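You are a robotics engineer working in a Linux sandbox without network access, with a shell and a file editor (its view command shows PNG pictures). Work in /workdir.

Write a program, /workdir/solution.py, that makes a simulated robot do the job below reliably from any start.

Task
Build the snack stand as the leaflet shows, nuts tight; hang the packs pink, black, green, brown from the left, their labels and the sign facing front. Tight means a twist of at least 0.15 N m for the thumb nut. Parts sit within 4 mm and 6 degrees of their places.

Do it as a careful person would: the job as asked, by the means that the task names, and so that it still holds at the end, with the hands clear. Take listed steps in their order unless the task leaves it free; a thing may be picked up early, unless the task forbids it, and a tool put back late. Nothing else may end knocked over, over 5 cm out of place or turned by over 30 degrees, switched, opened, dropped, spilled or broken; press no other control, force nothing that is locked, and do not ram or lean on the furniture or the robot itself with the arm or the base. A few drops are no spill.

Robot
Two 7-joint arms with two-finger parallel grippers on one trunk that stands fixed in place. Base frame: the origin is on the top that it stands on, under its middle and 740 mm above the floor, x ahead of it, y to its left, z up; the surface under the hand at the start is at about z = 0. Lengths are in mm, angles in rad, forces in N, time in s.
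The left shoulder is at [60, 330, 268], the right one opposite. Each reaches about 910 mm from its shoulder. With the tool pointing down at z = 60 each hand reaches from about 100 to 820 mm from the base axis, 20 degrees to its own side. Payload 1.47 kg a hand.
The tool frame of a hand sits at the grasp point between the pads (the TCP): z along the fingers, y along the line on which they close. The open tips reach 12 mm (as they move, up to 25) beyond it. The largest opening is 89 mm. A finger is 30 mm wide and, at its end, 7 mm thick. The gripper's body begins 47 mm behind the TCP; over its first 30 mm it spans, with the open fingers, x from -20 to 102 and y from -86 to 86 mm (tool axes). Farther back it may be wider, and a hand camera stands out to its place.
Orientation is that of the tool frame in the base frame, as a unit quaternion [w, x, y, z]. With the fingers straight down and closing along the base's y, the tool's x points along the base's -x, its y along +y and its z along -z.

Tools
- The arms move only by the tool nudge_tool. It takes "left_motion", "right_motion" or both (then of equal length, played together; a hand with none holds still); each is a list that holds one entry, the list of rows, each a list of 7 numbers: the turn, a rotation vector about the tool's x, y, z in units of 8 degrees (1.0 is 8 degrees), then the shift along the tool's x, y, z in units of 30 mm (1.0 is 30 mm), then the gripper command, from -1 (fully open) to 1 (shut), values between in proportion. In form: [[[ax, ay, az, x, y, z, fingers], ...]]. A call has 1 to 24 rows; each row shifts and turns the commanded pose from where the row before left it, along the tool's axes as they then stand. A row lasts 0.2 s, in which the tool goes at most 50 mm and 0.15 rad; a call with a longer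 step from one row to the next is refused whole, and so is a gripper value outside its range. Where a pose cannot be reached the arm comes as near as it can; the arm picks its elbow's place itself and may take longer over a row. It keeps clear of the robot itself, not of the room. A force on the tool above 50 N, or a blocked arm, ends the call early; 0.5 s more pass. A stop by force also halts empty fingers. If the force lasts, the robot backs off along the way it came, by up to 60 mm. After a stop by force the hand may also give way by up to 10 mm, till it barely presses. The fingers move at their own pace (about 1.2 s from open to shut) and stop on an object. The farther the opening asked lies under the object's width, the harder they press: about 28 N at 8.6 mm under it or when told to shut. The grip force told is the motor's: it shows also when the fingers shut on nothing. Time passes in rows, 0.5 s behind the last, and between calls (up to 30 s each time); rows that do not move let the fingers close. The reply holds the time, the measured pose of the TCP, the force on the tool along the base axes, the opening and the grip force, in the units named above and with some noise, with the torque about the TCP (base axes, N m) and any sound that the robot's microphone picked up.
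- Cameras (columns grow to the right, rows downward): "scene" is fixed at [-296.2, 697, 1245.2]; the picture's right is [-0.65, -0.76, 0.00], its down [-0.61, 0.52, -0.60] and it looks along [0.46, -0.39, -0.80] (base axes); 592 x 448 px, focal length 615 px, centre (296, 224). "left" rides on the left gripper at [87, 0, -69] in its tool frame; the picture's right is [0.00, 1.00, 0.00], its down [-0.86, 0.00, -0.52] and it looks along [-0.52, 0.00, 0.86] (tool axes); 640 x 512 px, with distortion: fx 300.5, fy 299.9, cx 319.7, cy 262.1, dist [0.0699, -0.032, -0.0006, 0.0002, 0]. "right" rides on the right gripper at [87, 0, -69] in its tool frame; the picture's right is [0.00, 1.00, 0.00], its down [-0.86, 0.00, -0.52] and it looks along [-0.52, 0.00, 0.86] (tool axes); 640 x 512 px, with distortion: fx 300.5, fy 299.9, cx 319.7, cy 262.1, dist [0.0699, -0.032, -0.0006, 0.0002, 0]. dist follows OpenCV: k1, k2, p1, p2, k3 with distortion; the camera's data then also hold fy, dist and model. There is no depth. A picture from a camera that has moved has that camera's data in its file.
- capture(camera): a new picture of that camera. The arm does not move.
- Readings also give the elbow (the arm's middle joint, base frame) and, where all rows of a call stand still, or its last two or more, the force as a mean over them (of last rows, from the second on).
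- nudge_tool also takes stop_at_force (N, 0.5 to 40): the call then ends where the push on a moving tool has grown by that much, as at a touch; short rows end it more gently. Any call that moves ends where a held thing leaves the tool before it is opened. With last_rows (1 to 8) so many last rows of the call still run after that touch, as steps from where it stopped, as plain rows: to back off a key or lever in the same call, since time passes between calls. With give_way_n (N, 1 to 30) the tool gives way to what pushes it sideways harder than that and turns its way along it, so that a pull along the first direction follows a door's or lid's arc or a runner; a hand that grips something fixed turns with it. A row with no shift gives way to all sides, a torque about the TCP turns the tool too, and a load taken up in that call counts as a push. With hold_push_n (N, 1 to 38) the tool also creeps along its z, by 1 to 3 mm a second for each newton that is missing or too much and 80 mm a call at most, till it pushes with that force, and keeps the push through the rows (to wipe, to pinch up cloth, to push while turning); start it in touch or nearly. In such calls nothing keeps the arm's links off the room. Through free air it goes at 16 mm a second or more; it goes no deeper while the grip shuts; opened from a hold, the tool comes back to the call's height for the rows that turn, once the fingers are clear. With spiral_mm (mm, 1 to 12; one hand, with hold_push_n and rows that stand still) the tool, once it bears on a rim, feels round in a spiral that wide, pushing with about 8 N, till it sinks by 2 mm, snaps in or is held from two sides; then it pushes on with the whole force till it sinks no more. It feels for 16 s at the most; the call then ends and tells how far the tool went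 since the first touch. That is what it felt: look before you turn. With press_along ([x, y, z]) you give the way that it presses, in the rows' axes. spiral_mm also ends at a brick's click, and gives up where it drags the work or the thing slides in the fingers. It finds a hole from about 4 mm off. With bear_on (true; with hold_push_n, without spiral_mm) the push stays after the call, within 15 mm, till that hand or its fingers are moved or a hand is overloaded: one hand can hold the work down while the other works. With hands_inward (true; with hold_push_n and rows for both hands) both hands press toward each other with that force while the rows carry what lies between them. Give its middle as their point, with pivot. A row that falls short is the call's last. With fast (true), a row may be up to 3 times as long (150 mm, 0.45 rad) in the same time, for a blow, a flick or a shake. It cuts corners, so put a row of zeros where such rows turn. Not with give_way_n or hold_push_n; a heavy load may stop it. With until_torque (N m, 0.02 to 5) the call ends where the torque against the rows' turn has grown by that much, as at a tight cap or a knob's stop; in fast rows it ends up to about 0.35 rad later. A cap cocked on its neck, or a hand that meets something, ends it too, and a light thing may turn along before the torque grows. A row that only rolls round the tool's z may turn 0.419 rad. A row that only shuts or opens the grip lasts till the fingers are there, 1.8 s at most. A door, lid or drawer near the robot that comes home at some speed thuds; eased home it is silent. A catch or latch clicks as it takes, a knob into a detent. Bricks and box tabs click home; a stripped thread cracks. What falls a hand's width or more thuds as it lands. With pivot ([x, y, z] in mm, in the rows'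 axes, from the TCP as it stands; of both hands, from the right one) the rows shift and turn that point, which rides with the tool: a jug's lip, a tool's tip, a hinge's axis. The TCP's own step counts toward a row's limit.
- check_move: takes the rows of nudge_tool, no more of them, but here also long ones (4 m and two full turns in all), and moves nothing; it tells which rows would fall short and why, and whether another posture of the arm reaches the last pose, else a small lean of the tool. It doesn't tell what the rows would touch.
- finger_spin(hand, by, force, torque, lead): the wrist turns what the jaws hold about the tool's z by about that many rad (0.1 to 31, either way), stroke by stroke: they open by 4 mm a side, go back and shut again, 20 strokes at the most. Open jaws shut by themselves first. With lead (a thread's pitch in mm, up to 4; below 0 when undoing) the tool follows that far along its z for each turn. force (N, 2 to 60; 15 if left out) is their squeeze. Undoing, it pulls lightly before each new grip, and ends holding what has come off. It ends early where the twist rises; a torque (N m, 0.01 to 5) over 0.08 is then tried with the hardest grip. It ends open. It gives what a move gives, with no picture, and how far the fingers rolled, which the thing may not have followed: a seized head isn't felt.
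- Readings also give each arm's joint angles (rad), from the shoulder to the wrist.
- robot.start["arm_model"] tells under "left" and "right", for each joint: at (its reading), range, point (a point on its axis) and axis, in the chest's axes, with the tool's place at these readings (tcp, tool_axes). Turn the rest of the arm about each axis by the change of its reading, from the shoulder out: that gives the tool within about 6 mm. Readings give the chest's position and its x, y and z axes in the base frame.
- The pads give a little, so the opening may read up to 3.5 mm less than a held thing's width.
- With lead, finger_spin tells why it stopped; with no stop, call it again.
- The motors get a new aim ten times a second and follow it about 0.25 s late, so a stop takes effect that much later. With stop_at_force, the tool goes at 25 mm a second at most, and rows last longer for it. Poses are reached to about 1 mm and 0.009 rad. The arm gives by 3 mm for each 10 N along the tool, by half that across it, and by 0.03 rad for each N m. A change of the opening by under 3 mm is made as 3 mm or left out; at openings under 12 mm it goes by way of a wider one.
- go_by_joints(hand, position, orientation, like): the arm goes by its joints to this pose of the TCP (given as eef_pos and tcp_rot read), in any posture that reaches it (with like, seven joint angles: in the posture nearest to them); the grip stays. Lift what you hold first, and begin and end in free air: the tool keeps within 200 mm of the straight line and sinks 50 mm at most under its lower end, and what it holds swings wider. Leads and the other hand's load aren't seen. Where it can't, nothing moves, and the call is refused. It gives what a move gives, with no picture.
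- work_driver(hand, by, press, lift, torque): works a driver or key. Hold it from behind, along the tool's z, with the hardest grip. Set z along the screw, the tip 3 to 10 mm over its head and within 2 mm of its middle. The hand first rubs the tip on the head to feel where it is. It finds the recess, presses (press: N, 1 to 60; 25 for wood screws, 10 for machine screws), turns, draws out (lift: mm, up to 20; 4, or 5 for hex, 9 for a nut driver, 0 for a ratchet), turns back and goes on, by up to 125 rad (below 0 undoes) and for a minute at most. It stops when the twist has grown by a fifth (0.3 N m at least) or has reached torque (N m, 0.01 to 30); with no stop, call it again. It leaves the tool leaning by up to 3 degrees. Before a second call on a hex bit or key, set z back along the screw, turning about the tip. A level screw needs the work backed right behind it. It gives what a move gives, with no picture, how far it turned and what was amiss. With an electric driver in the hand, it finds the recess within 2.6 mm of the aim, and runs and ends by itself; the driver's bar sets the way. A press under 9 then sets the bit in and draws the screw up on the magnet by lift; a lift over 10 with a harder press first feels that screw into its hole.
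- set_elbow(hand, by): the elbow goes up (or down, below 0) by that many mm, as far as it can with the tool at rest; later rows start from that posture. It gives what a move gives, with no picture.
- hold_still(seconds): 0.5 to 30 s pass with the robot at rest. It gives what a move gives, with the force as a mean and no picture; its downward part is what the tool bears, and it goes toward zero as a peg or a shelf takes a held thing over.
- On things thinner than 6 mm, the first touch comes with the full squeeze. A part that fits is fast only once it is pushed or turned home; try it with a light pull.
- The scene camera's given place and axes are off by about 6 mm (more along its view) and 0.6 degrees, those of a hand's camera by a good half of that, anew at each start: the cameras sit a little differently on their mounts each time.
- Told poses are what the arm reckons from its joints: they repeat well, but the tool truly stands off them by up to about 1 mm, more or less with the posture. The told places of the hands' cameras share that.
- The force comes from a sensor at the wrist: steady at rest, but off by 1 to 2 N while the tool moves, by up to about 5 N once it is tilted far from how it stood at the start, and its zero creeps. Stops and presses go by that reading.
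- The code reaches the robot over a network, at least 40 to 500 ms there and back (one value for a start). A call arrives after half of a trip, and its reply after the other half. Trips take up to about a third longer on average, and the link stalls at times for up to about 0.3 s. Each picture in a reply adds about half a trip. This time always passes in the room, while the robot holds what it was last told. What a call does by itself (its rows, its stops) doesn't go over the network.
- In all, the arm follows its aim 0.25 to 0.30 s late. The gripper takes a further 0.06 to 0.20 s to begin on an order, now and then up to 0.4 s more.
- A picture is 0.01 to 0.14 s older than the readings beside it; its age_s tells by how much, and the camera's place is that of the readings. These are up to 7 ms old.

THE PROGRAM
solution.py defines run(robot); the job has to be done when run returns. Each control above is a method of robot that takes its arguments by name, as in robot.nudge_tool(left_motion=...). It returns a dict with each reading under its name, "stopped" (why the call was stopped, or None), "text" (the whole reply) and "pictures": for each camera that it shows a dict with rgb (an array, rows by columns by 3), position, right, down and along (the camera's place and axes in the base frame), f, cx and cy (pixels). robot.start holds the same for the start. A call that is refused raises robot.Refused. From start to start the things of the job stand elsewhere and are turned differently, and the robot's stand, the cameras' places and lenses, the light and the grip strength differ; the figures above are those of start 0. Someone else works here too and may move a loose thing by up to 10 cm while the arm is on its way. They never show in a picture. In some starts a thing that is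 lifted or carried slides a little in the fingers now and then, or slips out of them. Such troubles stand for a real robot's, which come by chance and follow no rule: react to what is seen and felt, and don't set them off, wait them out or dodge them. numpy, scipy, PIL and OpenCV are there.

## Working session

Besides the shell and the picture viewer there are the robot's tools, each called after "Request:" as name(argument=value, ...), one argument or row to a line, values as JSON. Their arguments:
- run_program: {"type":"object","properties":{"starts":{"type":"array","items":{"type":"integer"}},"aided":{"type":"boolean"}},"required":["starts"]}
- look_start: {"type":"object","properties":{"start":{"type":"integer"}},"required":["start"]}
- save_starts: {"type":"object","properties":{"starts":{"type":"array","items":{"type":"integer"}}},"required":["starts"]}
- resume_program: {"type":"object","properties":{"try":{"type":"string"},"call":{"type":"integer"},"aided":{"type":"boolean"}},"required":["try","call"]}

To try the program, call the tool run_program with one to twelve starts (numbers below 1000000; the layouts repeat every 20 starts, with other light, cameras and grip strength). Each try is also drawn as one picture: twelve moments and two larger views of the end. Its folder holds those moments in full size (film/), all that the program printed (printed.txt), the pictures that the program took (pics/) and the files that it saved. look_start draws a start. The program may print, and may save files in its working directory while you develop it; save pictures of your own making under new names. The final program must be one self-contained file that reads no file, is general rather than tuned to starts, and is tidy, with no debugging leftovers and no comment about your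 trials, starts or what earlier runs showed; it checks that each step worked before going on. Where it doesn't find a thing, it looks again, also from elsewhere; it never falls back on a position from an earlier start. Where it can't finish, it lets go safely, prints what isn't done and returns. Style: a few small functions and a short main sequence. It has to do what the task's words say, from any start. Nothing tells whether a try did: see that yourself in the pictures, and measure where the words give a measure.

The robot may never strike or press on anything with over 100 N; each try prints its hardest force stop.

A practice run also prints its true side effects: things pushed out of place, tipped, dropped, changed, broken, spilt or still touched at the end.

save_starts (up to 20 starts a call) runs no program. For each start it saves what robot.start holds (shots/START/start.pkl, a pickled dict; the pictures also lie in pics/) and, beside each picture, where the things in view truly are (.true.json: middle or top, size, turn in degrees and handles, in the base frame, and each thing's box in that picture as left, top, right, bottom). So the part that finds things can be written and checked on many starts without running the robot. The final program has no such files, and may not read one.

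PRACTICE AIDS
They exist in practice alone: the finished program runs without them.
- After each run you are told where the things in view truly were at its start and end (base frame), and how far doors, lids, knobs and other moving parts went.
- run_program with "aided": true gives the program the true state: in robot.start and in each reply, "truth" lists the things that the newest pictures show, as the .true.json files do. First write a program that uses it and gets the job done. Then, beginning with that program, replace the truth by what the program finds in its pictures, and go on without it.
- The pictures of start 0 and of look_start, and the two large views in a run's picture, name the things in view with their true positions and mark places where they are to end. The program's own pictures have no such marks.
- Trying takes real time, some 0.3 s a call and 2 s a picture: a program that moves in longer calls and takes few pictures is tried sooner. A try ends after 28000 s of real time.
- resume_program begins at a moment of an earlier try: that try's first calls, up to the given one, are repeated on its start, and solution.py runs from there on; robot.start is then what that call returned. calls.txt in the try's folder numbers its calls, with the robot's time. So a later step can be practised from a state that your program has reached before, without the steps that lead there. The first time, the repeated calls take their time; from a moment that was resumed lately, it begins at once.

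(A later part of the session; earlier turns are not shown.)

```bash
cd /workdir; cat src/i_job.py src/g_find.py; cat tmp/real.py tmp/cases.py tmp/cover.py; cat tmp/exp_drop.py; cat devlib.py
```

```text
# ---------------------------------------------------------------- the job

STANDING = (2.5, 1.5, 0.3, 0.05, 0.5, 0.4)
POST_GRASPS = [(abs(wrap(yaw)) / 200, 16.0, grasp_at((0, 0, 143), 16, yaw, pitch) @ shift(z=-back))
               for yaw in range(0, 360, 30) for pitch, back in ((0, 0), (-15, 0), (15, 0), (-30, 0), (-45, 0), (-45, 5))]
NUT_GRASPS = pinches(6, (3.5, 5.5), 25.6, range(0, 360, 20), range(-36, 37, 12)) + [
    (4.0, 25.6, grasp_at(6 * Z, 25.6, yaw, pitch * side) @ shift(aside * side, 0, depth))  # to its rim, and from there
    for yaw in range(0, 360, 20) for side in (1, -1) for pitch, aside, depth in ((135, -12, 1.5), (45, 0, -0.7))]
HOOK_GRASPS = (pinches(24, (7, 6.5), 16.6, (0, 180), range(-135, 136, 15))
               + pinches(23, (8, 7.5), 14.6, (90, -90), range(-135, 136, 15), [7.9]))
SNATCHES = pinches(8, (6, 6), 14, [0], range(-55, 56, 11))
HOOK_WAYS = [shift(z=2 + 3 * (lie[2, 2] > 0.5)) @ lie for lie in HOOK_LIES]
NUT_WAYS = dither(shift(z=2), 7, 7, 9) + [flat(2 * Z, yaw) @ ON_RIM for yaw in range(0, 180, 30)]
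PACK_WAYS = [flat(136.5 * Z, yaw) for yaw in range(-45, 46, 15)]
PACK_GRASPS = [(0.5 + side / 2 + (7 - depth) / 2, 3.0,
                shift(0, 25 * side, -depth) @ turn(X, -lean * side) @ grasp_at((0, 0, 0), 3, yaw))
               for side in (1, -1) for lean in range(0, 41, 5) for yaw in (90, -90) for depth in (7, 3, -1)]
PACK_LIES = [[way @ shift(-90, 0, 17) @ turn(Y, tilt) @ inv(POUCH) for tilt in (94, 82)] for way in BOTH_WAYS]
POUCH_GRASPS = [(abs(up) / 20, 89 - SPARE, POUCH @ turn(Z, yaw) @ grasp_at((side * high, 0, up), 89, 0, side * pitch))
                for up in (5, -10, 25) for yaw in (0, 180) for side in (1, -1)
                for pitch, high in ((45, 3), (55, 1), (70, -2), (90, -6), (110, -2))]


class Job:
    """The two arms and all that stands around them."""

    def __init__(self, robot):
        self.base = Part("base", BASE, [20], (380, 470), BOTH_WAYS)
        self.board = Part("parts board", BOARD, [4], (240, 320), [way @ turn(Z, 90) @ shift(112) for way in BOTH_WAYS])
        self.rail = Part("rail", RAIL, [30], (360, 470), [shift(0, y, 14) @ way for y in (0, -20, 20) for way in BOTH_WAYS])
        self.sign = Part("sign", SIGN, [85], (250, 440), dither(shift(z=5), 0, 15, 7), (15, 15, 0.1, 0.01, 3, 5))
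        self.leaflet = Part("leaflet", LEAFLET, [10], (400, 650), [shift(x, y, 6) @ turn(Y, 30) for x in (-95, -70)
                                                                   for y in (-60, -40, -20, 0)], (20, 20, 1, 1, 2, 3))
        self.posts = [Part("post", POST, grasps=POST_GRASPS, slide=24) for _ in SOCKETS]
        self.nuts = [Part("thumb nut", NUT, [12], (16, 40), NUT_WAYS, (6, 6, 3, 8, 8, 1), NUT_GRASPS) for _ in HOLES]
        self.hooks = [Part("hook", HOOK, [10, 20, 30], (8, 38), HOOK_WAYS, (8, 8, 8, 15, 15, 15), HOOK_GRASPS)
                      for _ in NOTCHES]
        self.packs = [Part(paint + " pack", pack_shape(paint), [143], (55, 100), PACK_WAYS, (8, 8, 1, 1, 1, 8), PACK_GRASPS)
                      for paint in PACK_PAINTS]
        self.side_wall = Thing("side wall", [(None, [box(-500, 900, -400, 0, 0, 1200)])])
        self.clutter = Thing("clutter", [(None, [box(130, 680, -700, 700, -300, 0)])], shift(z=202))
        self.walls = Thing("walls", WALLS, np.eye(4))
        self.room = [self.walls, self.side_wall, self.clutter, self.base, self.board, self.rail, self.sign,
                     self.leaflet, *self.posts, *self.nuts, *self.hooks, *self.packs]
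        self.parts = [*self.posts, self.rail, *self.nuts, *self.hooks, *self.packs, self.sign]
        self.letdowns, self.slots, self.surveys = [], [], 0
        self.troubles, reading = (Failed, robot.Refused), dict(robot.start)
        self.left, self.right = self.arms = [Arm(robot, side, reading, self.room) for side in ("left", "right")]
        self.left.other, self.right.other = self.right, self.left
        self.side_wall.rest = shift(y=wall_foot(Picture(reading["pictures"]["right"], self.right.pose[:3, 3], 89, MOUNT)))


def lettering(sign, pictures):
    """How strongly print shows on the sign's front, in the picture that has the best view of it."""
    row, found = apply(sign.rest, [[(-2, y, z) for z in range(52, 75, 3)] for y in range(-90, 91)]), []
    for picture in pictures:
        pixels = picture.pixels(row)
        if apply(inv(sign.rest), picture.pose[:3, 3])[0] < -50 and sample(mask_of(picture, "orange"), pixels)[..., 1].all():
            bright = sample(picture.even, pixels).mean((1, 2))
            found.append(np.std(bright[5:] - bright[:-5]) / bright.mean())
    return max(found, default=np.inf)


def search(job, parts):
    """Takes one set of pictures of the table after the other till each of the parts has a place. Gives the last set."""
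    for _ in range(4):
        job.surveys += 1
        pictures = overview(job.left, 25 * job.surveys - 25) + overview(job.right, 25 * job.surveys - 25)
        parts = [part for part in parts if not part.fitted and not part.spot(pictures) and part.rest is None]
        if not parts:
            return pictures
    raise Failed(f"the {parts[0].name} is not to be seen")


def tray_views(job, pictures):
    """Close pictures of the packs, wherever the wide ones show their paints."""
    for turned in (0, 50, -30, 90):
        spots = [spot[:3, 3] for pack in job.packs if not pack.fitted for spot in pack.spots(pictures)
                 if spot[1, 3] < job.base.rest[1, 3] - 230]
        if spots:
            middle = np.mean(spots, 0) + 130 * Z
            yield look(job.right, middle, 280 + turned, 40, turned + np.array([180, 0, 150, 30, -150, -30]))
        pictures = overview(job.right, turned + 15)
        yield pictures


def spot_fallen(job, pack, pictures):
    """Takes a pack's pose from the pictures if they show it lying. Its pouch is likelier on the side of its last place."""
    def merit(found):
        return found[1] - norm(((found[0] - pack.rest) @ POUCH)[:2, 3]) / 1000

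    spots = [spot for spot in blobs(pictures, "lit " + pack.shape[0][0], [10, 28], pack.lengths)
             if norm((spot - pack.rest)[:2, 3]) < 350
             and all(part.distance(spot[:3, 3]) > 16 for part in (job.base, job.sign))]
    fits = [best_fit(pack, [spot @ lie for lie in lies], pictures, (2, 8, 8, 8, 5, 3), POUCH)
            for spot in spots for lies in PACK_LIES]
    pose, score = max(fits + [(pack.rest, 0.0)], key=merit)
    note(pack.name, "fallen", pose, score)
    if score > 0.48:
        pack.rest = pose @ turn(Z, np.degrees(np.arctan(pose[2, 1] / pose[2, 0])))
    return score > 0.48


def find_packs(job, pictures):
    """Finds the loose packs, standing or fallen. One that is not to be seen keeps its place, if it has one."""
    missing, views = [pack for pack in job.packs if not pack.fitted], tray_views(job, pictures)
    while missing and (pictures := next(views, None)) is not None:
        missing = [pack for pack in missing if not pack.spot(pictures, 0.6)
                   and (pack.rest is None or not spot_fallen(job, pack, pictures))]
    park(job.right)
    if any(pack.rest is None for pack in missing):
        raise Failed("a pack is not to be seen")
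    job.slots = job.slots or [pack.rest[:3, 3] for pack in job.packs]


def survey(job):
    """Finds the parts on the table. What is built goes with the base, and what has two like faces keeps its front."""
    before, job.clutter.rest = job.base.rest, shift(z=202)
    fronts = {part: part.rest for part in (job.sign, *job.packs) if part.rest is not None}
    pictures = search(job, (job.base, job.board, job.rail, job.sign, job.leaflet))
    if job.sign not in fronts and lettering(job.sign, pictures) < 0.06:
        job.sign.rest = job.sign.rest @ turn(Z, 180)
    if before is not None and norm((job.base.rest - before)[:3, 3]) > 5:
        for part in (part for part in job.parts if part.fitted):
            part.rest = job.base.rest @ inv(before) @ part.rest
    for post, stand in zip(job.posts, POST_STANDS):
        post.rest = post.rest if post.fitted else job.board.rest @ stand
    round_up(job, pictures)
    find_packs(job, pictures[-3:])
    for part in (part for part, pose in fronts.items() if pose[:3, 1] @ part.rest[:3, 1] < 0):
        part.rest = part.rest @ turn(Z, 180)
    job.clutter.rest = shift(z=58)


# ---------------------------------------------------------------- posts, rail and sign

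def set_post(job, post, place):
    arm, socket = job.left, Part("socket", SOCKET)
    socket.rest = job.base.rest @ place
    if not post.grips:
        post.check(look(arm, apply(post.rest, (0, 0, 170)), 200, 25, (-90, 0, 90)), (2, 2, 0.5, 1, 1, 0.1))
        goals = [flat(socket.rest[:3, 3] + 15 * Z, yaw) for yaw in sorted(range(-180, 180, 30), key=abs)]
        if not (plan := plan_grasp(arm, post, goals, rise=95)):
            raise Failed("there is no room to grasp the post")
        grasp, width, post.goal = plan
        take(post, {arm: grasp}, width, 32, (1, 1, 0.3, 0.5, 0.5, 0.1), [shift(z=95)])
        carry(post, shift(z=95) @ post.pose, 8)
    bring(post, [shift(z=45) @ post.goal @ turn(Z, yaw) for yaw in (0, -30, 30)], shift(z=-90))
    regard(arm, post)
    carry(post, flat(post.goal[:3, 3], yaw_of(post.pose)), 5, stop_at_force=5)
    socket.check(regard(arm, post), (3, 3, 0.1, 0.1, 0.1, 0.1))
    goal = enter(post, dither(flat(socket.rest[:3, 3] - 7 * Z, yaw_of(post.pose)), 0.8, 0.8), 7)
    press_home(post, shift(z=-23) @ goal, 8)
    let_go(post, 30)
    verify(post, flat(socket.rest[:3, 3] - 30 * Z), [arm], (1, 1, 1, 0.5, 0.5, 0.1), (4, 4, 3, 3, 3, 9))


def lift_long(job, part, seat, height, width):
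    """Takes the rail or the sign in both hands, the right way round, and holds it just behind and over its seat."""
    sides = np.sign(seat[1, 1]) * np.array([1, -1])
    grasps = {arm: grasp_at((0, 95 * side, height), width, -90 * side) for arm, side in zip(job.arms, sides)}
    aside, slack = seat @ shift(32, 0, 34), (3, 3, 0.3, 0.03, 2, 1)
    if not part.grips:
        raised = shift(z=215 - part.rest[2, 3]) @ part.rest
        if part.rest[1, 1] * seat[1, 1] > 0:
            take(part, grasps, width, 14, slack, [inv(part.rest) @ pose for pose in (raised, aside)])
        else:
            take(part, {job.left: grasps[job.left]}, width, 14, slack, [inv(part.rest) @ raised])
        carry(part, shift(z=32) @ part.pose, 4)
        carry(part, shift(z=215 - part.pose[2, 3]) @ part.pose)
    if len(part.grips) == 1:
        free = next(arm for arm in job.arms if arm not in part.grips)
        park(free)
        meeting = shift(30, 0, 30) @ aside
        bring(part, [meeting], inv(meeting) @ seat)
        regard(free.other, part, [free.other.capture()] + look(free, part.middle, 300, 45, (0, 180, 30, -30, 150, -150), 1))
        park(free)
        carry(part, meeting)
        take(part, {free: grasps[free]}, width, 14, slack, [inv(meeting) @ seat])
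    carry(part, shift(z=max(0, (aside - part.pose)[2, 3])) @ part.pose)
    carry(part, aside)


def bridge(job, part, seat, half, depth, marks, step):
    """Lowers a long part by that depth into a seat at each of its ends, the left one first. Gives its pose there.

    For each hand, a mark is a part that shows where the seat is, the seat's point on it and how far that part may be off."""
    def spanning(left, right, at, side):
        along = unit(left - right) * facing
        back = unit(np.cross(along, Z))
        return frame(np.c_[back, along, np.cross(back, along)], at - side * facing * half * along)

    def near(point, x, y):
        return [pose[:3, 3] for pose in dither(frame(seat[:3, :3], point), x, y, 21)]

    facing, views, rims = np.sign(seat[1, 1]), regard_together(part), []
    for arm, (mark, point, slack) in zip(job.arms, marks):
        mark.check(views[arm], slack)
        rims.append(apply(mark.rest, point))
    for k, (arm, side) in enumerate(zip(job.arms, (1, -1))):
        end = (0, side * facing * half, 0)
        rims[k] = np.r_[(rims[k] + apply(actual(part), end) - apply(actual(part, arm), end))[:2], seat[2, 3] + depth]
    (left, right), inward = rims, 0 if step[1] else 3
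    note("rims", left, right, norm(left - right))
    slanted = [spanning(left, right + 9 * Z, end - 7 * Z, 1) @ shift(y=-inward * facing) for end in near(left, *step)]
    goal = enter(part, slanted, 7)
    left = apply(goal, (0, facing * half, -9))
    goal = enter(part, [spanning(left, end - 7 * Z, end - 7 * Z, -1) for end in near(right, step[0], 1.0)], 7)
    seat = flat(np.r_[goal[:2, 3], seat[2, 3]], yaw_of(goal))
    carry(part, shift(z=depth - 16) @ seat, 2, stop_at_force=8)
    press_home(part, seat, 8)
    return seat


def set_rail(job, rail):
    seat = job.base.rest @ shift(22.5, 0, 178)
    lift_long(job, rail, seat, 16.5, 5.8)
    posts = sorted(job.posts, key=lambda post: -post.rest[1, 3])
    marks = [(post, (0, 0, 193), (1.5, 1.5, 0.2, 0.7, 0.7, 0.1)) for post in posts]
    seat = bridge(job, rail, seat, 190, 21, marks, (1.2, 1.2))
    let_go(rail, 20)
    verify(rail, seat, job.arms, (2, 2, 2, 0.5, 2, 0.5), (4, 4, 3, 1, 6, 2))


def set_sign(job, sign):
    """Sets the sign in the clips, leaning on their backs. Once there it stays: the loose stand would come up with it."""
    seat = job.rail.rest @ SLOT
    if sign.grips or norm((sign.rest - seat)[:3, 3]) > 20:
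        park(*(arm for arm in job.arms if not sign.grips))
        lift_long(job, sign, seat, 72, 4)
        ends = [apply(SLOT, (0, 161 * side * np.sign(seat[1, 1]), 22)) for side in (1, -1)]
        seat = bridge(job, sign, seat, 161, 22, [(job.rail, end, STANDING) for end in ends], (0.6, 0))
        carry(sign, sign.pose @ turn(Y, 3), 2, stop_at_force=4)
        let_go(sign, 20)
    verify(sign, seat @ turn(Y, 1.5), job.arms, (0.2, 1, 0.2, 0.03, 2, 0.05), (4, 4, 3, 1, 6, 2))


# ---------------------------------------------------------------- finding the parts

LEVEL = (15, 15, 0.03, 0.01, 0.01, 5)
AROUND = (-90, 90, 0, 180, -135, 135, -45, 45)
ANY_OPENING = np.vstack([hand_balls(opening) for opening in (0, 30, 60, 89)])
BOTH_WAYS = (np.eye(4), turn(Z, 180))
HOOK_LIES = [turn(Z, yaw) @ shift(z=height) @ lie @ shift(z=-15.3) for yaw in range(0, 360, 30) for lie, height in (
    (np.eye(4), 15.3), (turn(X, 90), 8.3), (turn(X, -90), 8.3), (turn(Y, 90), 7.3), (turn(X, 180), 15.3))]
ON_RIM = shift(z=12.8) @ turn(Y, 90) @ shift(z=-6)
AT_EDGES = [flat((x, 58 * side, 0), -90 * side) @ ON_RIM for x in (0, 10, -10) for side in (1, -1)]
NUT_LIES = [lie @ turn(Z, spin) for lie in (np.eye(4), OVERTURNED, *AT_EDGES) for spin in range(0, 360, 20)]
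OVERVIEWS = {"left": (((320, 170), 20), ((330, 280), 130), ((330, 290), -90)),
             "right": (((330, -60), 0), ((330, -280), -90), ((350, -220), 180))}


class Part(Thing):
    """A thing to look for: at which heights and how long its paint shows, and the ways in which it may lie there.

    slide tells by how many mm and degrees it may shift in the fingers and still be held."""
< truncated lines 259-293 >


def wall_foot(picture):
    """The y, on the safe side, at which the table's tint gives way to that of the wall on the right."""
    ys = np.arange(-500.0, -800, -3)
    pixels = picture.pixels([[(x, y, 0) for y in ys] for x in range(300, 660, 5)])
    red, _, blue = sample(picture.even + 0.01, pixels).T
    warmth, free = red / blue, sample(mask_of(picture, "white"), pixels).T[1]
    votes = ((warmth[4:] - warmth[:-4] > 0.08) * free[4:] * free[:-4]).sum(1)
    return ys[2 + np.convolve(votes, np.ones(3), "same").argmax()] + 14 if votes.max() > 10 else -530.0


def look(arm, target, distance=230.0, lean=25.0, yaws=AROUND, count=2):
    """Pictures of the target from different sides; from farther off and lower down where the arm can't get so near."""
    taken = {}
    for (farther, lower_down), yaw in itertools.product(((0, 0), (60, 15)), yaws):
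        pose = viewing(target, distance + farther, yaw, lean + lower_down)
        if len(taken) < count and all(abs(wrap(yaw - other)) > 80 for other in taken) \
                and clearance(arm.room, placed(pose, ANY_OPENING)).min() > 8 and arm.travel(pose):
            taken[yaw] = arm.capture()
    return list(taken.values())


def park(*arms):
    """Takes arms out of the way. One that is hemmed in waits for the other."""
    def parked(arm):
        side = np.sign(arm.chain.points[0][1])
        pose = pointing((160, 330 * side, 600), -120 * side)
        return norm((arm.aim - pose)[:3, 3]) < 10 or arm.travel(pose)

    for arm in arms:
        if not (parked(arm) or arm.other.asked > 0 and parked(arm.other) and parked(arm)):
            raise Failed(f"the {arm.side} arm finds no free way back")


def overview(arm, turned=0.0):
    """Pictures of the arm's half of the table. The first ones also tell how the camera sits on the hand."""
    arm.grip(89)
    pictures = [picture for (x, y), yaw in OVERVIEWS[arm.side] for picture in look(
        arm, (x, y, 0), 470, 0, yaw + turned + np.array([0, 30, -30, 60, -60]), 1)]
    if arm.mount is MOUNT and len(pictures) > 1:
        arm.grip(14)
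        arm.mount = calibrate([pictures[-1], arm.capture()], pictures)
        arm.grip(89)
    park(arm)
    return pictures
import sys; sys.path.insert(0,'tmp')
from cases import *
def real():
    U=turn(X,180); rim=lambda at,z:frame(np.c_[np.cross(Z,unit(np.array(z,float))),Z,unit(np.array(z,float))],at)
    for run,nth,kind,pose in [('056_start102',1,'h',flat((356.6,-236.1,30.7),88.9)@U),('056_start102',1,'h',flat((357.2,-309.9,30.7),-176)@U),('056_start106',-1,'h',flat((309.9,-130.9,33),1.7)@U@turn(Y,4)),
        ('056_start113',0,'n',rim((431.8,84.4,17.6),(1,0,0))),('056_start116',0,'n',rim((484.7,-175.2,17.6),(-.98,.2,0))),('056_start100',0,'n',rim((292.2,-178.5,12.8),(-.856,-.517,0)))]:
        job,_=case(run,'PRINT.*no room',nth); K=job.hooks if kind=='h' else job.nuts
        for t in K:
            if not t.fitted: t.rest=None
        part=K[-1]; part.rest=pose; job.clutter.rest=shift(z=58)
        for a in job.arms:
            side=np.sign(a.chain.points[0][1]); P=pointing((160,330*side,600),-120*side); q=a.chain.postures(P); a.reading[a.side+'_joint angles']=q[np.abs(q[:,2]).argmin()]
        yield run,job,part
def cands(part,rolls):
    points=apply(part.rest,np.vstack([s.corners for s in part.solids]) if 'nut' in part.name else part.balls()[:,:3]); floor=points[:,2].min(); out=[]
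    for yaw,pitch,roll,aside,up in itertools.product(range(0,360,15),range(-55,56,11),rolls,(0,-10,10),(0,1)):
        tool=pointing(np.r_[part.middle[:2],floor+2],yaw,pitch,roll)@shift(aside)
        x,y,_=apply(inv(tool),points).T
        y=y[np.abs(x)<22]; w=np.ptp(y)
        tool=tool@shift(0,(y.min()+y.max())/2,-tip_reach(14))
        tool=shift(z=floor+1.5-placed(tool,hand_balls(w+10))[:,2].min()+1+up*(points[:,2].max()-floor-11))@tool
        if w<45 and apply(inv(tool),part.middle+up*5*Z)[2]<tip_reach(14)+4: out.append((w/10+abs(pitch)/20+abs(roll)/5+up,w,tool,(yaw,pitch,roll,aside,up)))
    return sorted(out,key=lambda e:e[0])
def attempt(job,part,arm,mode,C):
    others=[t for t in job.room if t is not part and t is not job.clutter]; n=0; why={}
    for cost,w,tool,tag in C:
        hand=hand_balls(w+8)
        way=[shift(z=h)@tool for h in (0,5,12,25,45,70)] if mode=='up' else [tool]+[shift(z=8)@tool@shift(z=-b) for b in (0,10,25,45,70,90)]
        balls=np.array([placed(p,hand) for p in way])
        g=clearance(others,balls).min(1)
        if g[0]<0.4 or g[1:].min()<1.5 or g[-1]<4 or apart(balls,np.vstack([arm.chain.column,arm.other.chain.column])).min()<4: continue
        n+=1
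        arm.reading[arm.side+'_grip_width']=w+8
        c=arm.choices(way[-1],[way[1],way[0]],0.06)
        if len(c): return f'{tag}w{w:.0f}'+('' if any(arm.route(q,15,False) for q in c[:2]) else 'NOROUTE')
        if n>60: break
    return f'-{n}'
if __name__=='__main__':
  for k,(run,job,part) in enumerate(real()):
    if k%2!=int(sys.argv[1]): continue
    t0=time.time(); C=cands(part,(0,)); D2=cands(part,(-30,-15,15,30))
    print(run,part.name,(part.middle-job.base.rest[:3,3]).round(),'snatch',plan_snatch(job,part) is not None)
    for a in job.arms: print('    ',a.side,*[f'{m}:{attempt(job,part,a,m,c)}' for c in (C,D2) for m in('up','axis')],f'{time.time()-t0:.0f}s',flush=True)
import re
from devlib import *
def case(run,pattern,nth=-1):
    """Job at the last picture before the nth log line that matches"""
    L=open(f'runs/{run}/log.txt').read().split('\n'); i=[k for k,l in enumerate(L) if re.search(pattern,l)][nth]
    n=next(int(m.group(1)) for l in L[i::-1] if (m:=re.search(r'#(\d+) picture',l)))
    job=state(run,'s3'); p=loadj(run,n,job); job.p=p
    job.left.reading.update(p.r['reading']); job.left.aim=job.left.pose; job.right.aim=job.right.pose
    for t in job.nuts+job.hooks: t.fitted=t.rest is not None and t.rest[2,3]>150
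    seen=[]
    for l in L[i-1::-1]:
        if 'picture' in l: break
        if 'round up' in l: seen.append(l)
    return job,seen
def parse(l):
    v=list(map(float,re.findall(r'-?\d+\.?\d*',l.split('[',1)[1]))); return v
if __name__=='__main__':
    for run,pat,nth in [('056_start102','PRINT.*no room',1),('056_start102','PRINT.*no room',-1),('056_start106','PRINT.*no room',-1),('056_start113','PRINT.*no room',0),('056_start116','PRINT.*no room',0)]:
        job,seen=case(run,pat,nth); print(run,show(job.base.rest),show(job.sign.rest),seen)
        for t in job.nuts+job.hooks:
            if t.rest is not None and not t.fitted: print('   ',t.name,t.middle.round(),show(t.rest))
import sys,devlib as D
from devlib import *
def scene(st,rng,kind='hook'):
    job=layout(st,rng)
    for p in job.posts+[job.rail]: p.fitted=True
    for p,h in zip(job.nuts,HOLES): p.rest=job.rail.rest@h@shift(z=8); p.fitted=True
    n=rng.integers(4)
    for k,(p,h) in enumerate(zip(job.hooks,NOTCHES)):
        p.rest=job.rail.rest@h if k<n and kind=='hook' else None; p.fitted=p.rest is not None
    part=job.hooks[n] if kind=='hook' else job.nuts[1]; part.fitted=False
    while True:
        at=np.r_[job.base.rest[:2,3]+(rng.uniform(-110,210),rng.uniform(-200,330)),0]
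        lie=HOOK_LIES[rng.choice([1,2,1,2,1,2,3,4])] if kind=='hook' else np.eye(4)
        for level,ground in ((22,job.base),(4,job.board),(0,job.walls)):
            part.rest=flat(at+level*Z,rng.uniform(0,360))@lie
            if ground.distance(at+(level-1)*Z)<0: break
        others=[t for t in job.room if t is not job.clutter]
        b=placed(part.rest,part.balls())+(0,0,1,0)
        if clearance(others,b,[part]).min()>0 and apart(b[None],job.left.chain.column)[0]>0: return job,part,n
if __name__=='__main__':
    kind=sys.argv[1]
    for seed in range(int(sys.argv[2]),int(sys.argv[3])):
        rng=np.random.default_rng(seed); st=seed%20; job,part,n=scene(st,rng,kind); t0=time.time()
        seats,lies=([job.rail.rest@NOTCHES[n]],HOOK_LIES) if kind=='hook' else ([job.rail.rest@HOLES[1]@flat(14*Z,y) for y in range(0,360,20)],NUT_LIES)
        job.letdowns.append(part.middle)
        try: r=choose(job,[part],seats,lies); out=f'ok direct={r[1]} skew={r[2]}'
        except Failed as e: out='NONE'
        print(seed,st,(part.middle-job.base.rest[:3,3]).round(),'abs',part.middle[:2].round(),'z',part.rest[:3,2].round(2),out,f'{time.time()-t0:.0f}s',flush=True)
CAP[0]=3300
_fetch=fetch; _DROPPED=set()
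def fetch(job,part,kind,seats,lies):
    _fetch(job,part,kind,seats,lies)
    if any(part is p for p in (job.nuts[1],job.hooks[0],job.hooks[1])) and id(part) not in _DROPPED:
        _DROPPED.add(id(part)); arm=job.left
        rng=np.random.default_rng(int(abs(job.base.rest[1,3])*100)+len(_DROPPED))
        for _ in range(20):
            at=np.r_[job.base.rest[:2,3]+(rng.uniform(-20,170),rng.uniform(-150,240)),rng.uniform(200,320)]
            if arm.travel(frame(arm.aim[:3,:3],at)): break
        log('DROP',part.name,at.round())
        arm.narrowest=-np.inf; play({arm:[(arm.aim,40)]}); play({arm:[(arm.aim,0)]}); arm.narrowest=5; arm.feel()
def run(robot):
    try:
        job=Job(robot)
        for k,(step,*args) in enumerate(steps(job)):
            if k in (0,1,2,3,4,7,8,9,10):
                try: persist(job,step,*args)
                except Failed as e:
                    print('GAVE UP',k,e)
                    if k<7: break
                    withdraw(job); args[0].fitted=True; args[0].rest=job.rail.rest@args[1]
        withdraw(job); checkpoint(job,'end')
    except Exception as e:
        log(traceback.format_exc()); builtins.print('CRASH',repr(e)[:200])
import pickle,glob,sys,json,os,time
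for f in sorted(glob.glob('/workdir/src/[a-y]_*.py')): exec(compile(open(f).read(),f,'exec'))
np.set_printoptions(precision=2,suppress=True,linewidth=170)
def load(f,mount=None):
    r=pickle.load(open(f,'rb')); s=r['side']; d=r['pictures'][s]
    if d['rgb'] is None: d['rgb']=cv2.imread(f[:-4]+'.png')[...,::-1]
    p=Picture(d,r['reading'][s+'_eef_pos'],r['reading'][s+'_grip_width'],r.get('mount',MOUNT) if mount is None else mount); p.r=r; p.name=f; return p
def truth(st):
    th={}
    for c in ['scene','left','right']:
        for t in json.load(open(f'/workdir/shots/{st%20}/pics/000_{c}.true.json'))['things']: th[(t['name'],tuple(t['centre']))]=t
    return list(th.values())
SET=sorted(glob.glob('/workdir/runs/012_start*'))
def rtruth(run,name): return sorted([t for t in json.load(open(run+'/truth.json')) if name in t['name']],key=lambda t:t['centre'][1])
def surveypics(run,s):
    m=load(run+('/posts_0.pkl' if s=='l' else '/endr_0.pkl')).r['mount']
    return [load(f'{run}/{s}{k}.pkl',m) for k in range(3)]
def crop(p,at,half,sc,dots=(),img=None):
    c=p.pixels(np.array(at,float)); h=np.broadcast_to(half,2); M=np.array([[-sc,0,sc*(c[0]+h[0])],[0,-sc,sc*(c[1]+h[1])]])
    im=cv2.warpAffine(p.rgb if img is None else img,M,(int(2*h[0]*sc),int(2*h[1]*sc)),flags=cv2.INTER_CUBIC)
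    for pts,col in dots:
        if len(pts):
            for u,v in p.pixels(pts)@M[:,:2].T+M[:,2]: cv2.circle(im,(int(u*4),int(v*4)),4,col,-1,cv2.LINE_AA,2)
    return im
def sheet(ims,cols,out='/workdir/tmp/a.png'):
    h=max(i.shape[0] for i in ims); w=max(i.shape[1] for i in ims); W=np.zeros((h*((len(ims)+cols-1)//cols),w*cols,3),np.uint8)
    for k,i in enumerate(ims): W[k//cols*h:k//cols*h+i.shape[0],k%cols*w:k%cols*w+i.shape[1]]=i if i.ndim==3 else i[...,None]
    cv2.imwrite(out,W[...,::-1])
def over(p,thing,pose,at,half,sc,spacing=2.5):
    shape=thing if isinstance(thing,Thing) else Thing("x",thing)
    return crop(p,apply(pose,at),half,sc,[(apply(pose,pts),(0,255,255) if k%2==0 else (0,255,0)) for k,(paint,pts,n) in enumerate(visible_outline(shape,pose,p,spacing))])
def tpose(t,z=0): return flat((*t['centre'][:2],z),t['yaw']+90)
def show(T): return f"{T[:3,3].round(1)} yaw {yaw_of(T):.1f} z{T[:3,2].round(3)[:2]}"
def note(*a): pass
class _R: start=pickle.load(open('/workdir/shots/0/start.pkl','rb')); Refused=KeyError
def loadj(run,n,job=None):
    """picture number n of a run with the job's state at that time"""
    f=glob.glob(f'/workdir/runs/{run}/{n:03d}?.pkl')[0]; p=load(f); r=p.r; job=job or Job(_R)
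    for t,(name,pose,g) in zip(job.room,r['things']): t.rest=pose; t.grips={}; t.g=g
    p.screens+=[(t,t.rest,t.solids) for t in job.room if t.rest is not None and t.shape[0][0]]+[(None,r['other'][0],finger_solids(r['other'][1]))]
    p.here=frame(r['aim'][:3,:3],p.tool[:3,3]); p.job=job
    return p
def verbose():
    global note
    def note(*a): print('    *',*[show(x) if np.shape(x)==(4,4) else round(float(x),2) if isinstance(x,(float,np.floating)) else x for x in a])
WALL={0:-594,1:-638,2:-740,3:-633,4:-638,5:-585,6:-585,7:-586,8:-687,9:-587,10:-583,11:-635,12:-586,13:-576,14:-640,15:-584,16:-693,17:-643,18:-695,19:-542}
def layout(st,rng=None):
    """a Job whose things stand as in the saved start, with posts and rail already built"""
    class R: start=pickle.load(open(f'/workdir/shots/{st}/start.pkl','rb')); Refused=KeyError
    job=Job(R); T=truth(st); g=lambda n:[t for t in T if n in t['name']]
    job.base.rest=tpose(g('stand base')[0]); 
    ps=g('post'); job.board.rest=flat(np.mean([p['centre'] for p in ps],0)*(1,1,0),wrap(2*(ps[0]['yaw']+90))/2)
    job.sign.rest=tpose(g('stand sign')[0],5); job.clutter.rest=shift(z=58)
    job.leaflet.rest=flat((job.board.rest[0,3]+60,job.board.rest[1,3]+20,6))@turn(Y,30)
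    for p,S in zip(job.posts,SOCKETS): p.rest=job.base.rest@S@shift(z=-30)
    job.rail.rest=job.base.rest@shift(22.5,0,178)
    for p,n in zip(job.packs,('pink','spiral','green','chocolate')):
        if g(n): p.rest=tpose(g(n)[0],136.5); p.rest=flat(p.rest[:3,3],wrap(2*yaw_of(p.rest))/2)
    job.side_wall.rest=shift(y=WALL[st]+float(os.environ.get('WALL',25)))
    for p,t in zip(job.nuts,g('nut')): p.rest=flat(t['centre'])@shift(z=-6)
    for p,t in zip(job.hooks,g('hook')):
        z=t['centre'][2]; lie=np.eye(4) if t['tilt']<45 else turn(Y,90) if z>25 else turn(X,90*(1 if rng is None else rng.choice([-1,1])))
        for _ in range(20):
            yaw=t['yaw']+90 if rng is None or z in(26,27) else rng.uniform(0,360)
            p.rest=flat(t['centre'],yaw)@lie@shift(22,0,-15.3)
            if clearance([job.board]+job.hooks,placed(p.rest,p.balls())+(0,0,3,0),[p]).min()>-1: break
    for a in (job.left,job.right):
        side=np.sign(a.chain.points[0][1]); P=pointing((160,330*side,600),-120*side); q=a.chain.postures(P); q=q[np.abs(q[:,2]).argmin()]
        a.reading[a.side+'_joint angles']=q
    return job
def state(run,name):
    """the Job as it stood at a checkpoint of a run (offline)"""
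    s=pickle.load(open(glob.glob(f'/workdir/runs/{run}*')[-1]+f'/state_{name}.pkl','rb'))
    class R: start={**_R.start,**s['reading']}; Refused=KeyError
    job=Job(R)
    for a in(job.left,job.right): a.aim,a.asked,a.mount=s['arms'][a.side]
    for t,(rest,g) in zip(job.room,s['things']): t.rest=rest; t.grips={getattr(job,k):v for k,v in g.items()}
    for t,f in zip(job.room,s.get('fitted',())): t.fitted=f
    return job
```

```bash
cd /workdir; sed -n 14,56p src/g_find.py; sed -n 1,200p src/c_world.py | grep -n "def \|class " ; cat src/zdev.py | head -80; cat tmp/exp_plain.py; nproc
```

```text
OVERVIEWS = {"left": (((320, 170), 20), ((330, 280), 130), ((330, 290), -90)),
             "right": (((330, -60), 0), ((330, -280), -90), ((350, -220), 180))}


class Part(Thing):
    """A thing to look for: at which heights and how long its paint shows, and the ways in which it may lie there.

    slide tells by how many mm and degrees it may shift in the fingers and still be held."""

    def __init__(self, name, shape, heights=(), lengths=(0, 0), ways=(), slack=LEVEL, grasps=(), slide=12):
        super().__init__(name, shape)
        self.heights, self.lengths, self.ways, self.slack, self.slide = heights, lengths, ways, slack, slide
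        self.grasps, self.origin, self.goal, self.misses, self.score = grasps, None, None, [], 0.0
        corners = np.vstack([solid.corners for solid in shape[0][1]])
        self.core = (corners.min(0) + corners.max(0)) / 2

    @property
    def middle(self):
        return apply(self.pose, self.core)

    def spots(self, pictures, share=0.52):
        return blobs(pictures, self.shape[0][0], self.heights, self.lengths, share)

    def spot(self, pictures, least=0.48):
        """Takes its pose from the pictures, if they show it, and tells whether they do."""
        for share in (0.52, 0.3):
            guesses = [spot @ way for spot in self.spots(pictures, share) for way in self.ways]
            guesses += [] if self.rest is None else [self.rest]
            pose, score = best_fit(self, guesses, pictures, self.slack)
            note(self.name, "spot", len(guesses), pose, score)
            if score > least:
                rivals = [pose @ inv(self.ways[0]) @ way for way in self.ways[:2]]
                self.rest, _ = best_fit(self, rivals, pictures, self.slack)
                return True
        return False

    def check(self, pictures, slack, about=np.eye(4)):
        """Refines its pose from the pictures, which have to show it where it was."""
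        pose, score = fit(self, self.rest, pictures, slack, about, (10, 6, 4, 2.5, 2))
        note(self.name, "check", pose, score, untwist(inv(self.rest) @ pose))
        if score < 0.42:
            raise Failed(f"the {self.name} is not where it was")
        self.rest = pose
5:class Solid:
8:    def __init__(self, corners):
18:    def entry(self, eye, points):
25:    def outline(self, eye, spacing):
39:def box(x0, x1, y0, y1, z0, z1):
43:def rod(start, end, radius, sides=20):
51:def lid(solid):
57:def disc(x, y, z, radius):
61:def joined(*solids):
65:def mirrored(*solids, flip=(1, -1, 1)):
69:def finger_solids(opening):
78:def hand_balls(opening):
93:def placed(pose, balls):
97:def solids_of(shape):
101:class Thing:
104:    def __init__(self, name, shape, pose=None):
110:    def pose(self):
113:    def balls(self):
118:    def distance(self, points, reach=110.0):
129:def clearance(room, balls, ignore=()):
135:def apart(sets, balls):
146:def stages(start, end, step, angle=7.0):
152:def between(start, end, count):
158:class Chain:
161:    def __init__(self, model, chest):
169:    def forward(self, joints):
182:    def solve(self, pose, joints, steps=8, weights=np.ones(7)):
196:    def slack(self, joints):
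199:    def postures(self, pose):
# development wrappers: logging + picture dumps + checkpoints
import pickle,builtins,time,os,traceback
np.set_printoptions(precision=3,suppress=True,linewidth=200)
_log=open('log.txt','w')
def log(*a,**k): builtins.print(*a,**k,file=_log,flush=True)
def print(*a): log('PRINT',*a); builtins.print(*a)
def show(T): return f"{T[:3,3].round(1)} y{yaw_of(T):.1f} z{T[:3,2].round(3)[:2]}"
def note(*a): log('    *',*[show(x) if np.shape(x)==(4,4) else round(float(x),2) if isinstance(x,(float,np.floating)) else x for x in a])
_N=[0]; CAP=[2500]
_call=Arm.call
def call(self,control,**kw):
    if self.reading['t']>CAP[0]: raise RuntimeError('dev time cap')
    _N[0]+=1
    try: s=_call(self,control,**kw)
    except self.robot.Refused as e:
        _N[0]-=1; log('   REFUSED',control,np.round(kw.get('position',[]),0),np.round(kw.get('like',[]),2),str(e)[:300]); raise
    o={k:v for k,v in kw.items() if k not in('left_motion','right_motion','position','orientation','like','hand')}
    r=self.reading; _TRUTH.append((_N[0],r.get('truth')))
    extra=[l for l in r['text'].split('\n') if not l.startswith(('t:','left_','right_','chest','left joints','right joints','stopped'))]
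    for a in [self]+[self.other]*(self.other.side+'_motion' in kw):
        T=a.pose; n=len(kw.get(a.side+'_motion',[[]])[0])
        log(f"  #{_N[0]} {a.side[0]} {control[:5]}{n or ''} t{r['t']} p{T[:3,3].round(1)} y{yaw_of(T@DOWN):.1f} z{T[:3,2].round(3)[:2]} w{a.width}/{r[a.side+'_gripper_force']:.0f} F{a.force} M{a.torque}",(str(a.joints.round(1))+('' if np.abs(a.joints-kw['like']).max()<0.15 else ' UNLIKE '+str(np.round(kw['like'],1)))) if control[:2]=='go' else '',o or '',(s or '')[:170],' | '.join(extra)[:300])
    return s
Arm.call=call
_TRUTH=[]
_cap=Arm.capture
class _Spy:
    def __init__(s,robot): s.robot=robot
    def capture(s,**k): s.r=s.robot.capture(**k); return s.r
def capture(self,name=None):
    _N[0]+=1
    robot=self.robot; self.robot=spy=_Spy(robot); p=_cap(self); self.robot=robot
    r=dict(spy.r); data=dict(r['pictures'][self.side]); r['pictures']={self.side:data}; p.truth=r.get('truth')
    r['side']=self.side; r['reading']={k:v for k,v in self.reading.items() if k not in('pictures','text','truth','arm_model')}; r['mount']=self.mount; r['aim']=self.aim
    r['things']=[(t.name,t.pose,{a.side:g for a,g in t.grips.items()}) for t in self.room]; r['other']=(self.other.pose,self.other.width)
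    name=name or '%03d%s'%(_N[0],self.side[0]); p.name=name
    cv2.imwrite(name+'.png',data['rgb'][...,::-1]); data['rgb']=None
    pickle.dump(r,open(name+'.pkl','wb')); log(f'  #{_N[0]} picture',name)
    return p
Arm.capture=capture
def checkpoint(job,name):
    log(f'== {name} after call {_N[0]} t{job.left.reading["t"]} cpu{time.process_time():.0f}')
    pickle.dump(dict(n=_N[0],slots=job.slots,things=[(t.rest,{a.side:g for a,g in t.grips.items()}) for t in job.room],arms={a.side:(a.aim,a.asked,a.mount) for a in(job.left,job.right)},model=job.left.reading['arm_model'],fitted=[getattr(t,'fitted',None) for t in job.room],extra=[{k:getattr(t,k) for k in('origin','goal','misses') if hasattr(t,k)} for t in job.room],narrow=[a.narrowest for a in job.arms],reading={k:v for k,v in job.left.reading.items() if k not in('pictures','truth')},
        pictures=[getattr(p,'name',None) for p in getattr(job,'pictures',[])],dir=getattr(job,'picdir',os.getcwd())),open(f'state_{name}.pkl','wb'))
def restore(robot,run,name):
    s=pickle.load(open(f'/workdir/runs/{run}/state_{name}.pkl','rb'))
    class R: start={**s['reading'],**robot.start,'pictures':pickle.load(open('/workdir/shots/0/start.pkl','rb'))['pictures']}; Refused=robot.Refused
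    job=Job(R); _N[0]=s['n']
    for a in(job.left,job.right): a.robot=robot; a.aim,a.asked,a.mount=s['arms'][a.side]
    for t,(rest,g) in zip(job.room,s['things']): t.rest=rest; t.grips={getattr(job,k):v for k,v in g.items()}
    for t,f in zip(job.room,s.get('fitted',())): t.fitted=f
    for t,e in zip(job.room,s.get('extra',())): t.__dict__.update(e)
    for a,n in zip(job.arms,s.get('narrow',())): a.narrowest=n
    if 'extra' not in s and name not in('survey','posts'):
        for t in job.posts+[job.rail]: t.fitted=True
    job.surveys=1
    if job.packs[0].rest is not None or job.packs[0].origin is not None: job.slots=s.get('slots') or [(p.rest if p.origin is None else p.origin)[:3,3] for p in job.packs]
    return job

def drive(robot,run=None,name=None,first=0,last=99):
    """runs steps first..last, from a checkpoint if given"""
    if run: job=restore(robot,run,name)
    else: job=Job(robot)
    for k,(step,*args) in enumerate(steps(job)):
        if first<=k<=last:
            persist(job,step,*args)
    withdraw(job); checkpoint(job,'end')
    return job

_persist=persist
def persist(job,step,part,*a):
    k=next(k for k,s in enumerate(steps(job)) if s[0] is step and s[1] is part)
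    log(f'-- step {k} {step.__name__}')
    try: _persist(job,step,part,*a)
    except Exception: log(traceback.format_exc()); raise
    checkpoint(job,f's{k+1}')
_survey=survey
def survey(job):
    first=not job.surveys; _survey(job)
    if first: checkpoint(job,'s0')
_run=run
def run(robot):
    try: _run(robot)
    except Exception as e:
        log(traceback.format_exc()); builtins.print('CRASH',repr(e)[:200])
2
```

```bash
cd /workdir; ls -t tmp/*.py | head -12; for f in $(ls -t tmp/*.py | head -2); do echo "## $f"; cat $f; done; sed -n 5,24p src/c_world.py; sed -n 100,145p src/c_world.py; cat tmp/ed.py
```

```text
tmp/s.py
tmp/nutstat.py
tmp/real.py
tmp/cases.py
tmp/v1.py
tmp/exp_drop.py
tmp/cover.py
tmp/e1.py
tmp/cover2.py
tmp/lint.py
tmp/solution_w15_clean1.py
tmp/w7.py
## tmp/s.py
from devlib import *
np.set_printoptions(threshold=10000)
R=np.vstack([np.load(f'tmp/nutstat{k}.npy') for k in(0,1)])
T,F=R[R[:,0]==1],R[(R[:,0]==0)&(R[:,1]>0.5)]
print(len(T),len(F))
for n,k in (('score',1),('share',2),('bright',3),('std',4),('b/g',5)):
    print(n,np.percentile(T[:,k],(0,2,10,50,90,98,100)),np.percentile(F[:,k],(0,2,10,50,90,98,100)))
print(T[np.argsort(T[:,2])[:8]]);print(T[np.argsort(-T[:,3])[:8]]); print(F[np.argsort(F[:,3])[:15]])
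## tmp/nutstat.py
import re
from devlib import *
rows=[]
disc_pts=np.array([(r*np.cos(a),r*np.sin(a),z) for r in(5,9) for a in np.arange(0,6.28,0.785) for z in(3,9)])
for run in sorted(glob.glob('runs/056_start*'))[int(sys.argv[1])::2]:
    pics=[];fresh=True;P=None
    for l in open(run+'/log.txt'):
        if m:=re.search(r'picture (\d+[lr])',l):
            if not fresh: pics=[];fresh=True;P=None
            pics.append(m.group(1))
        elif ' check ' in l or 'in hand' in l or 'pack spot' in l or l.startswith('=='): fresh=False
        elif 'round up' in l:
            fresh=False
            if 'nut' not in l: continue
            v=list(map(float,re.findall(r'-?\d+\.?\d*',l.split('[',1)[1])))
            mid,at,zz,score=np.array(v[:3]),np.array(v[3:6]),np.array(v[7:9]),v[9]
            if score==0.5: continue
            z=np.r_[zz,np.sqrt(max(0,1-zz@zz))*np.sign(mid[2]-at[2]+1e-6)]; x=unit(np.cross(z,(0.3,0.5,0.8))); pose=frame(np.c_[x,np.cross(z,x),z],at)
            P=P or [load(f'{run}/{n}.pkl') for n in pics[-7:]]
            T=[t['centre'] for p in P for t in (p.r.get('truth') or {}).get('things',[]) if 'nut' in t['name']] if isinstance(P[0].r.get('truth'),dict) else [t['centre'] for p in P for t in (p.r.get('truth') or []) if 'nut' in t['name']]
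            true=bool(T) and norm(np.array(T)-mid).min()<9
            S=np.array([sample(mask_of(p,'dark'),p.pixels(apply(pose,disc_pts))) for p in P]); B=np.array([sample(p.even,p.pixels(apply(pose,disc_pts))) for p in P])
            ok=S[...,1].mean(1)>0.7
            if not ok.any(): continue
            rows.append((true,score,S[ok,:,0].sum()/S[ok,:,1].sum(),np.median(B[ok].mean((1,2))),np.median(B[ok].mean(2).std(1)),np.median(B[ok,:,2].mean(1)/B[ok,:,1].mean(1)),ok.sum(),int(run[-3:]),*mid))
np.save(f'tmp/nutstat{sys.argv[1]}.npy',np.array(rows))
class Solid:
    """A convex body: its corners, the planes of its faces and its edges."""

    def __init__(self, corners):
        self.corners = np.array(corners, float)
        hull = ConvexHull(self.corners)
        planes, face = np.unique(hull.equations.round(4), axis=0, return_inverse=True)
        pairs = [(i, j) for i, others in enumerate(hull.neighbors) for j in others if face[i] < face[j]]
        self.normals, self.offsets = planes[:, :3], planes[:, 3]
        self.edges = self.corners[[np.intersect1d(*hull.simplices[[i, j]]) for i, j in pairs]]
        self.edge_faces, self.middle = face[np.array(pairs)], self.corners.mean(0)
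        self.radius = norm(self.corners - self.middle).max()

    def entry(self, eye, points):
        """How far along the way from the eye to each point the ray enters the body (1: at the point; inf: never)."""
        height, rate = self.normals @ eye + self.offsets, (points - eye) @ self.normals.T
        crossing = -height / np.where(np.abs(rate) < 1e-9, 1e-9, rate)
        enter, leave = np.where(rate < 0, crossing, 0).max(1), np.where(rate >= 0, crossing, np.inf).min(1)
        return np.where(enter < leave, enter, np.inf)


class Thing:
    """Something in the room: its shape (paints with their solids) and where it rests, or else how hands hold it."""

    def __init__(self, name, shape, pose=None):
        self.name, self.shape, self.rest, self.grips, self.fitted = name, shape, pose, {}, False
        self.solids = solids_of(shape)
        self.bounds = np.array([(solid.corners.min(0), solid.corners.max(0)) for solid in self.solids])

    @property
    def pose(self):
        return next((arm.aim @ grip for arm, grip in self.grips.items()), self.rest)

    def balls(self):
        """Points (radius 0) spread through its solids' boxes."""
        return np.array([point for low, high in self.bounds for point in itertools.product(
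            *(np.linspace(a, b, int((b - a) / 14) + 2) for a, b in zip(low, high)), [0.0])])

    def distance(self, points, reach=110.0):
        """How far the points lie from its solids' boxes, up to the reach."""
        local = (self.pose[:3, :3].T @ (points.reshape(-1, 3) - self.pose[:3, 3]).T).astype(np.float32)
        low, high = self.bounds.astype(np.float32).transpose(1, 2, 0)[..., None]
        near = ((local > low.min(1) - reach) & (local < high.max(1) + reach)).all(0)
        local, gaps = np.compress(near, local, 1)[:, None], np.full(len(near), reach)
        outside = np.maximum(low - local, local - high)
        gaps[near] = (np.sqrt((np.maximum(outside, 0) ** 2).sum(0)) + np.minimum(outside.max(0), 0)).min(0)
        return gaps.reshape(points.shape[:-1])


def clearance(room, balls, ignore=()):
    """The gap between each ball and the nearest of the things that rest in the room."""
    return np.min([thing.distance(balls[..., :3]) for thing in room
                   if thing.rest is not None and not thing.grips and thing not in ignore], 0) - balls[..., 3]


def apart(sets, balls):
    """The least gap between each of some sets of balls and the other balls."""
    gaps = (cdist(sets[..., :3].reshape(-1, 3), balls[:, :3]) - balls[:, 3]).min(1)
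    return (gaps.reshape(len(sets), -1) - sets[..., 3]).min(1)


# ---------------------------------------------------------------- arm kinematics

WRIST = 12


import sys
def sub(f,a,b,n=1):
    p='/workdir/src/'+f+('' if f.endswith('.py') else '.py'); s=open(p).read()
    assert s.count(a)>=1,(f,a[:60]); assert n==0 or s.count(a)==n,(f,a[:60],s.count(a))
    open(p,'w').write(s.replace(a,b))
def between(f,start,end,b):
    p='/workdir/src/'+f+('' if f.endswith('.py') else '.py'); s=open(p).read(); i=s.index(start); j=s.index(end,i) if end else len(s)
    open(p,'w').write(s[:i]+b+s[j:])
```

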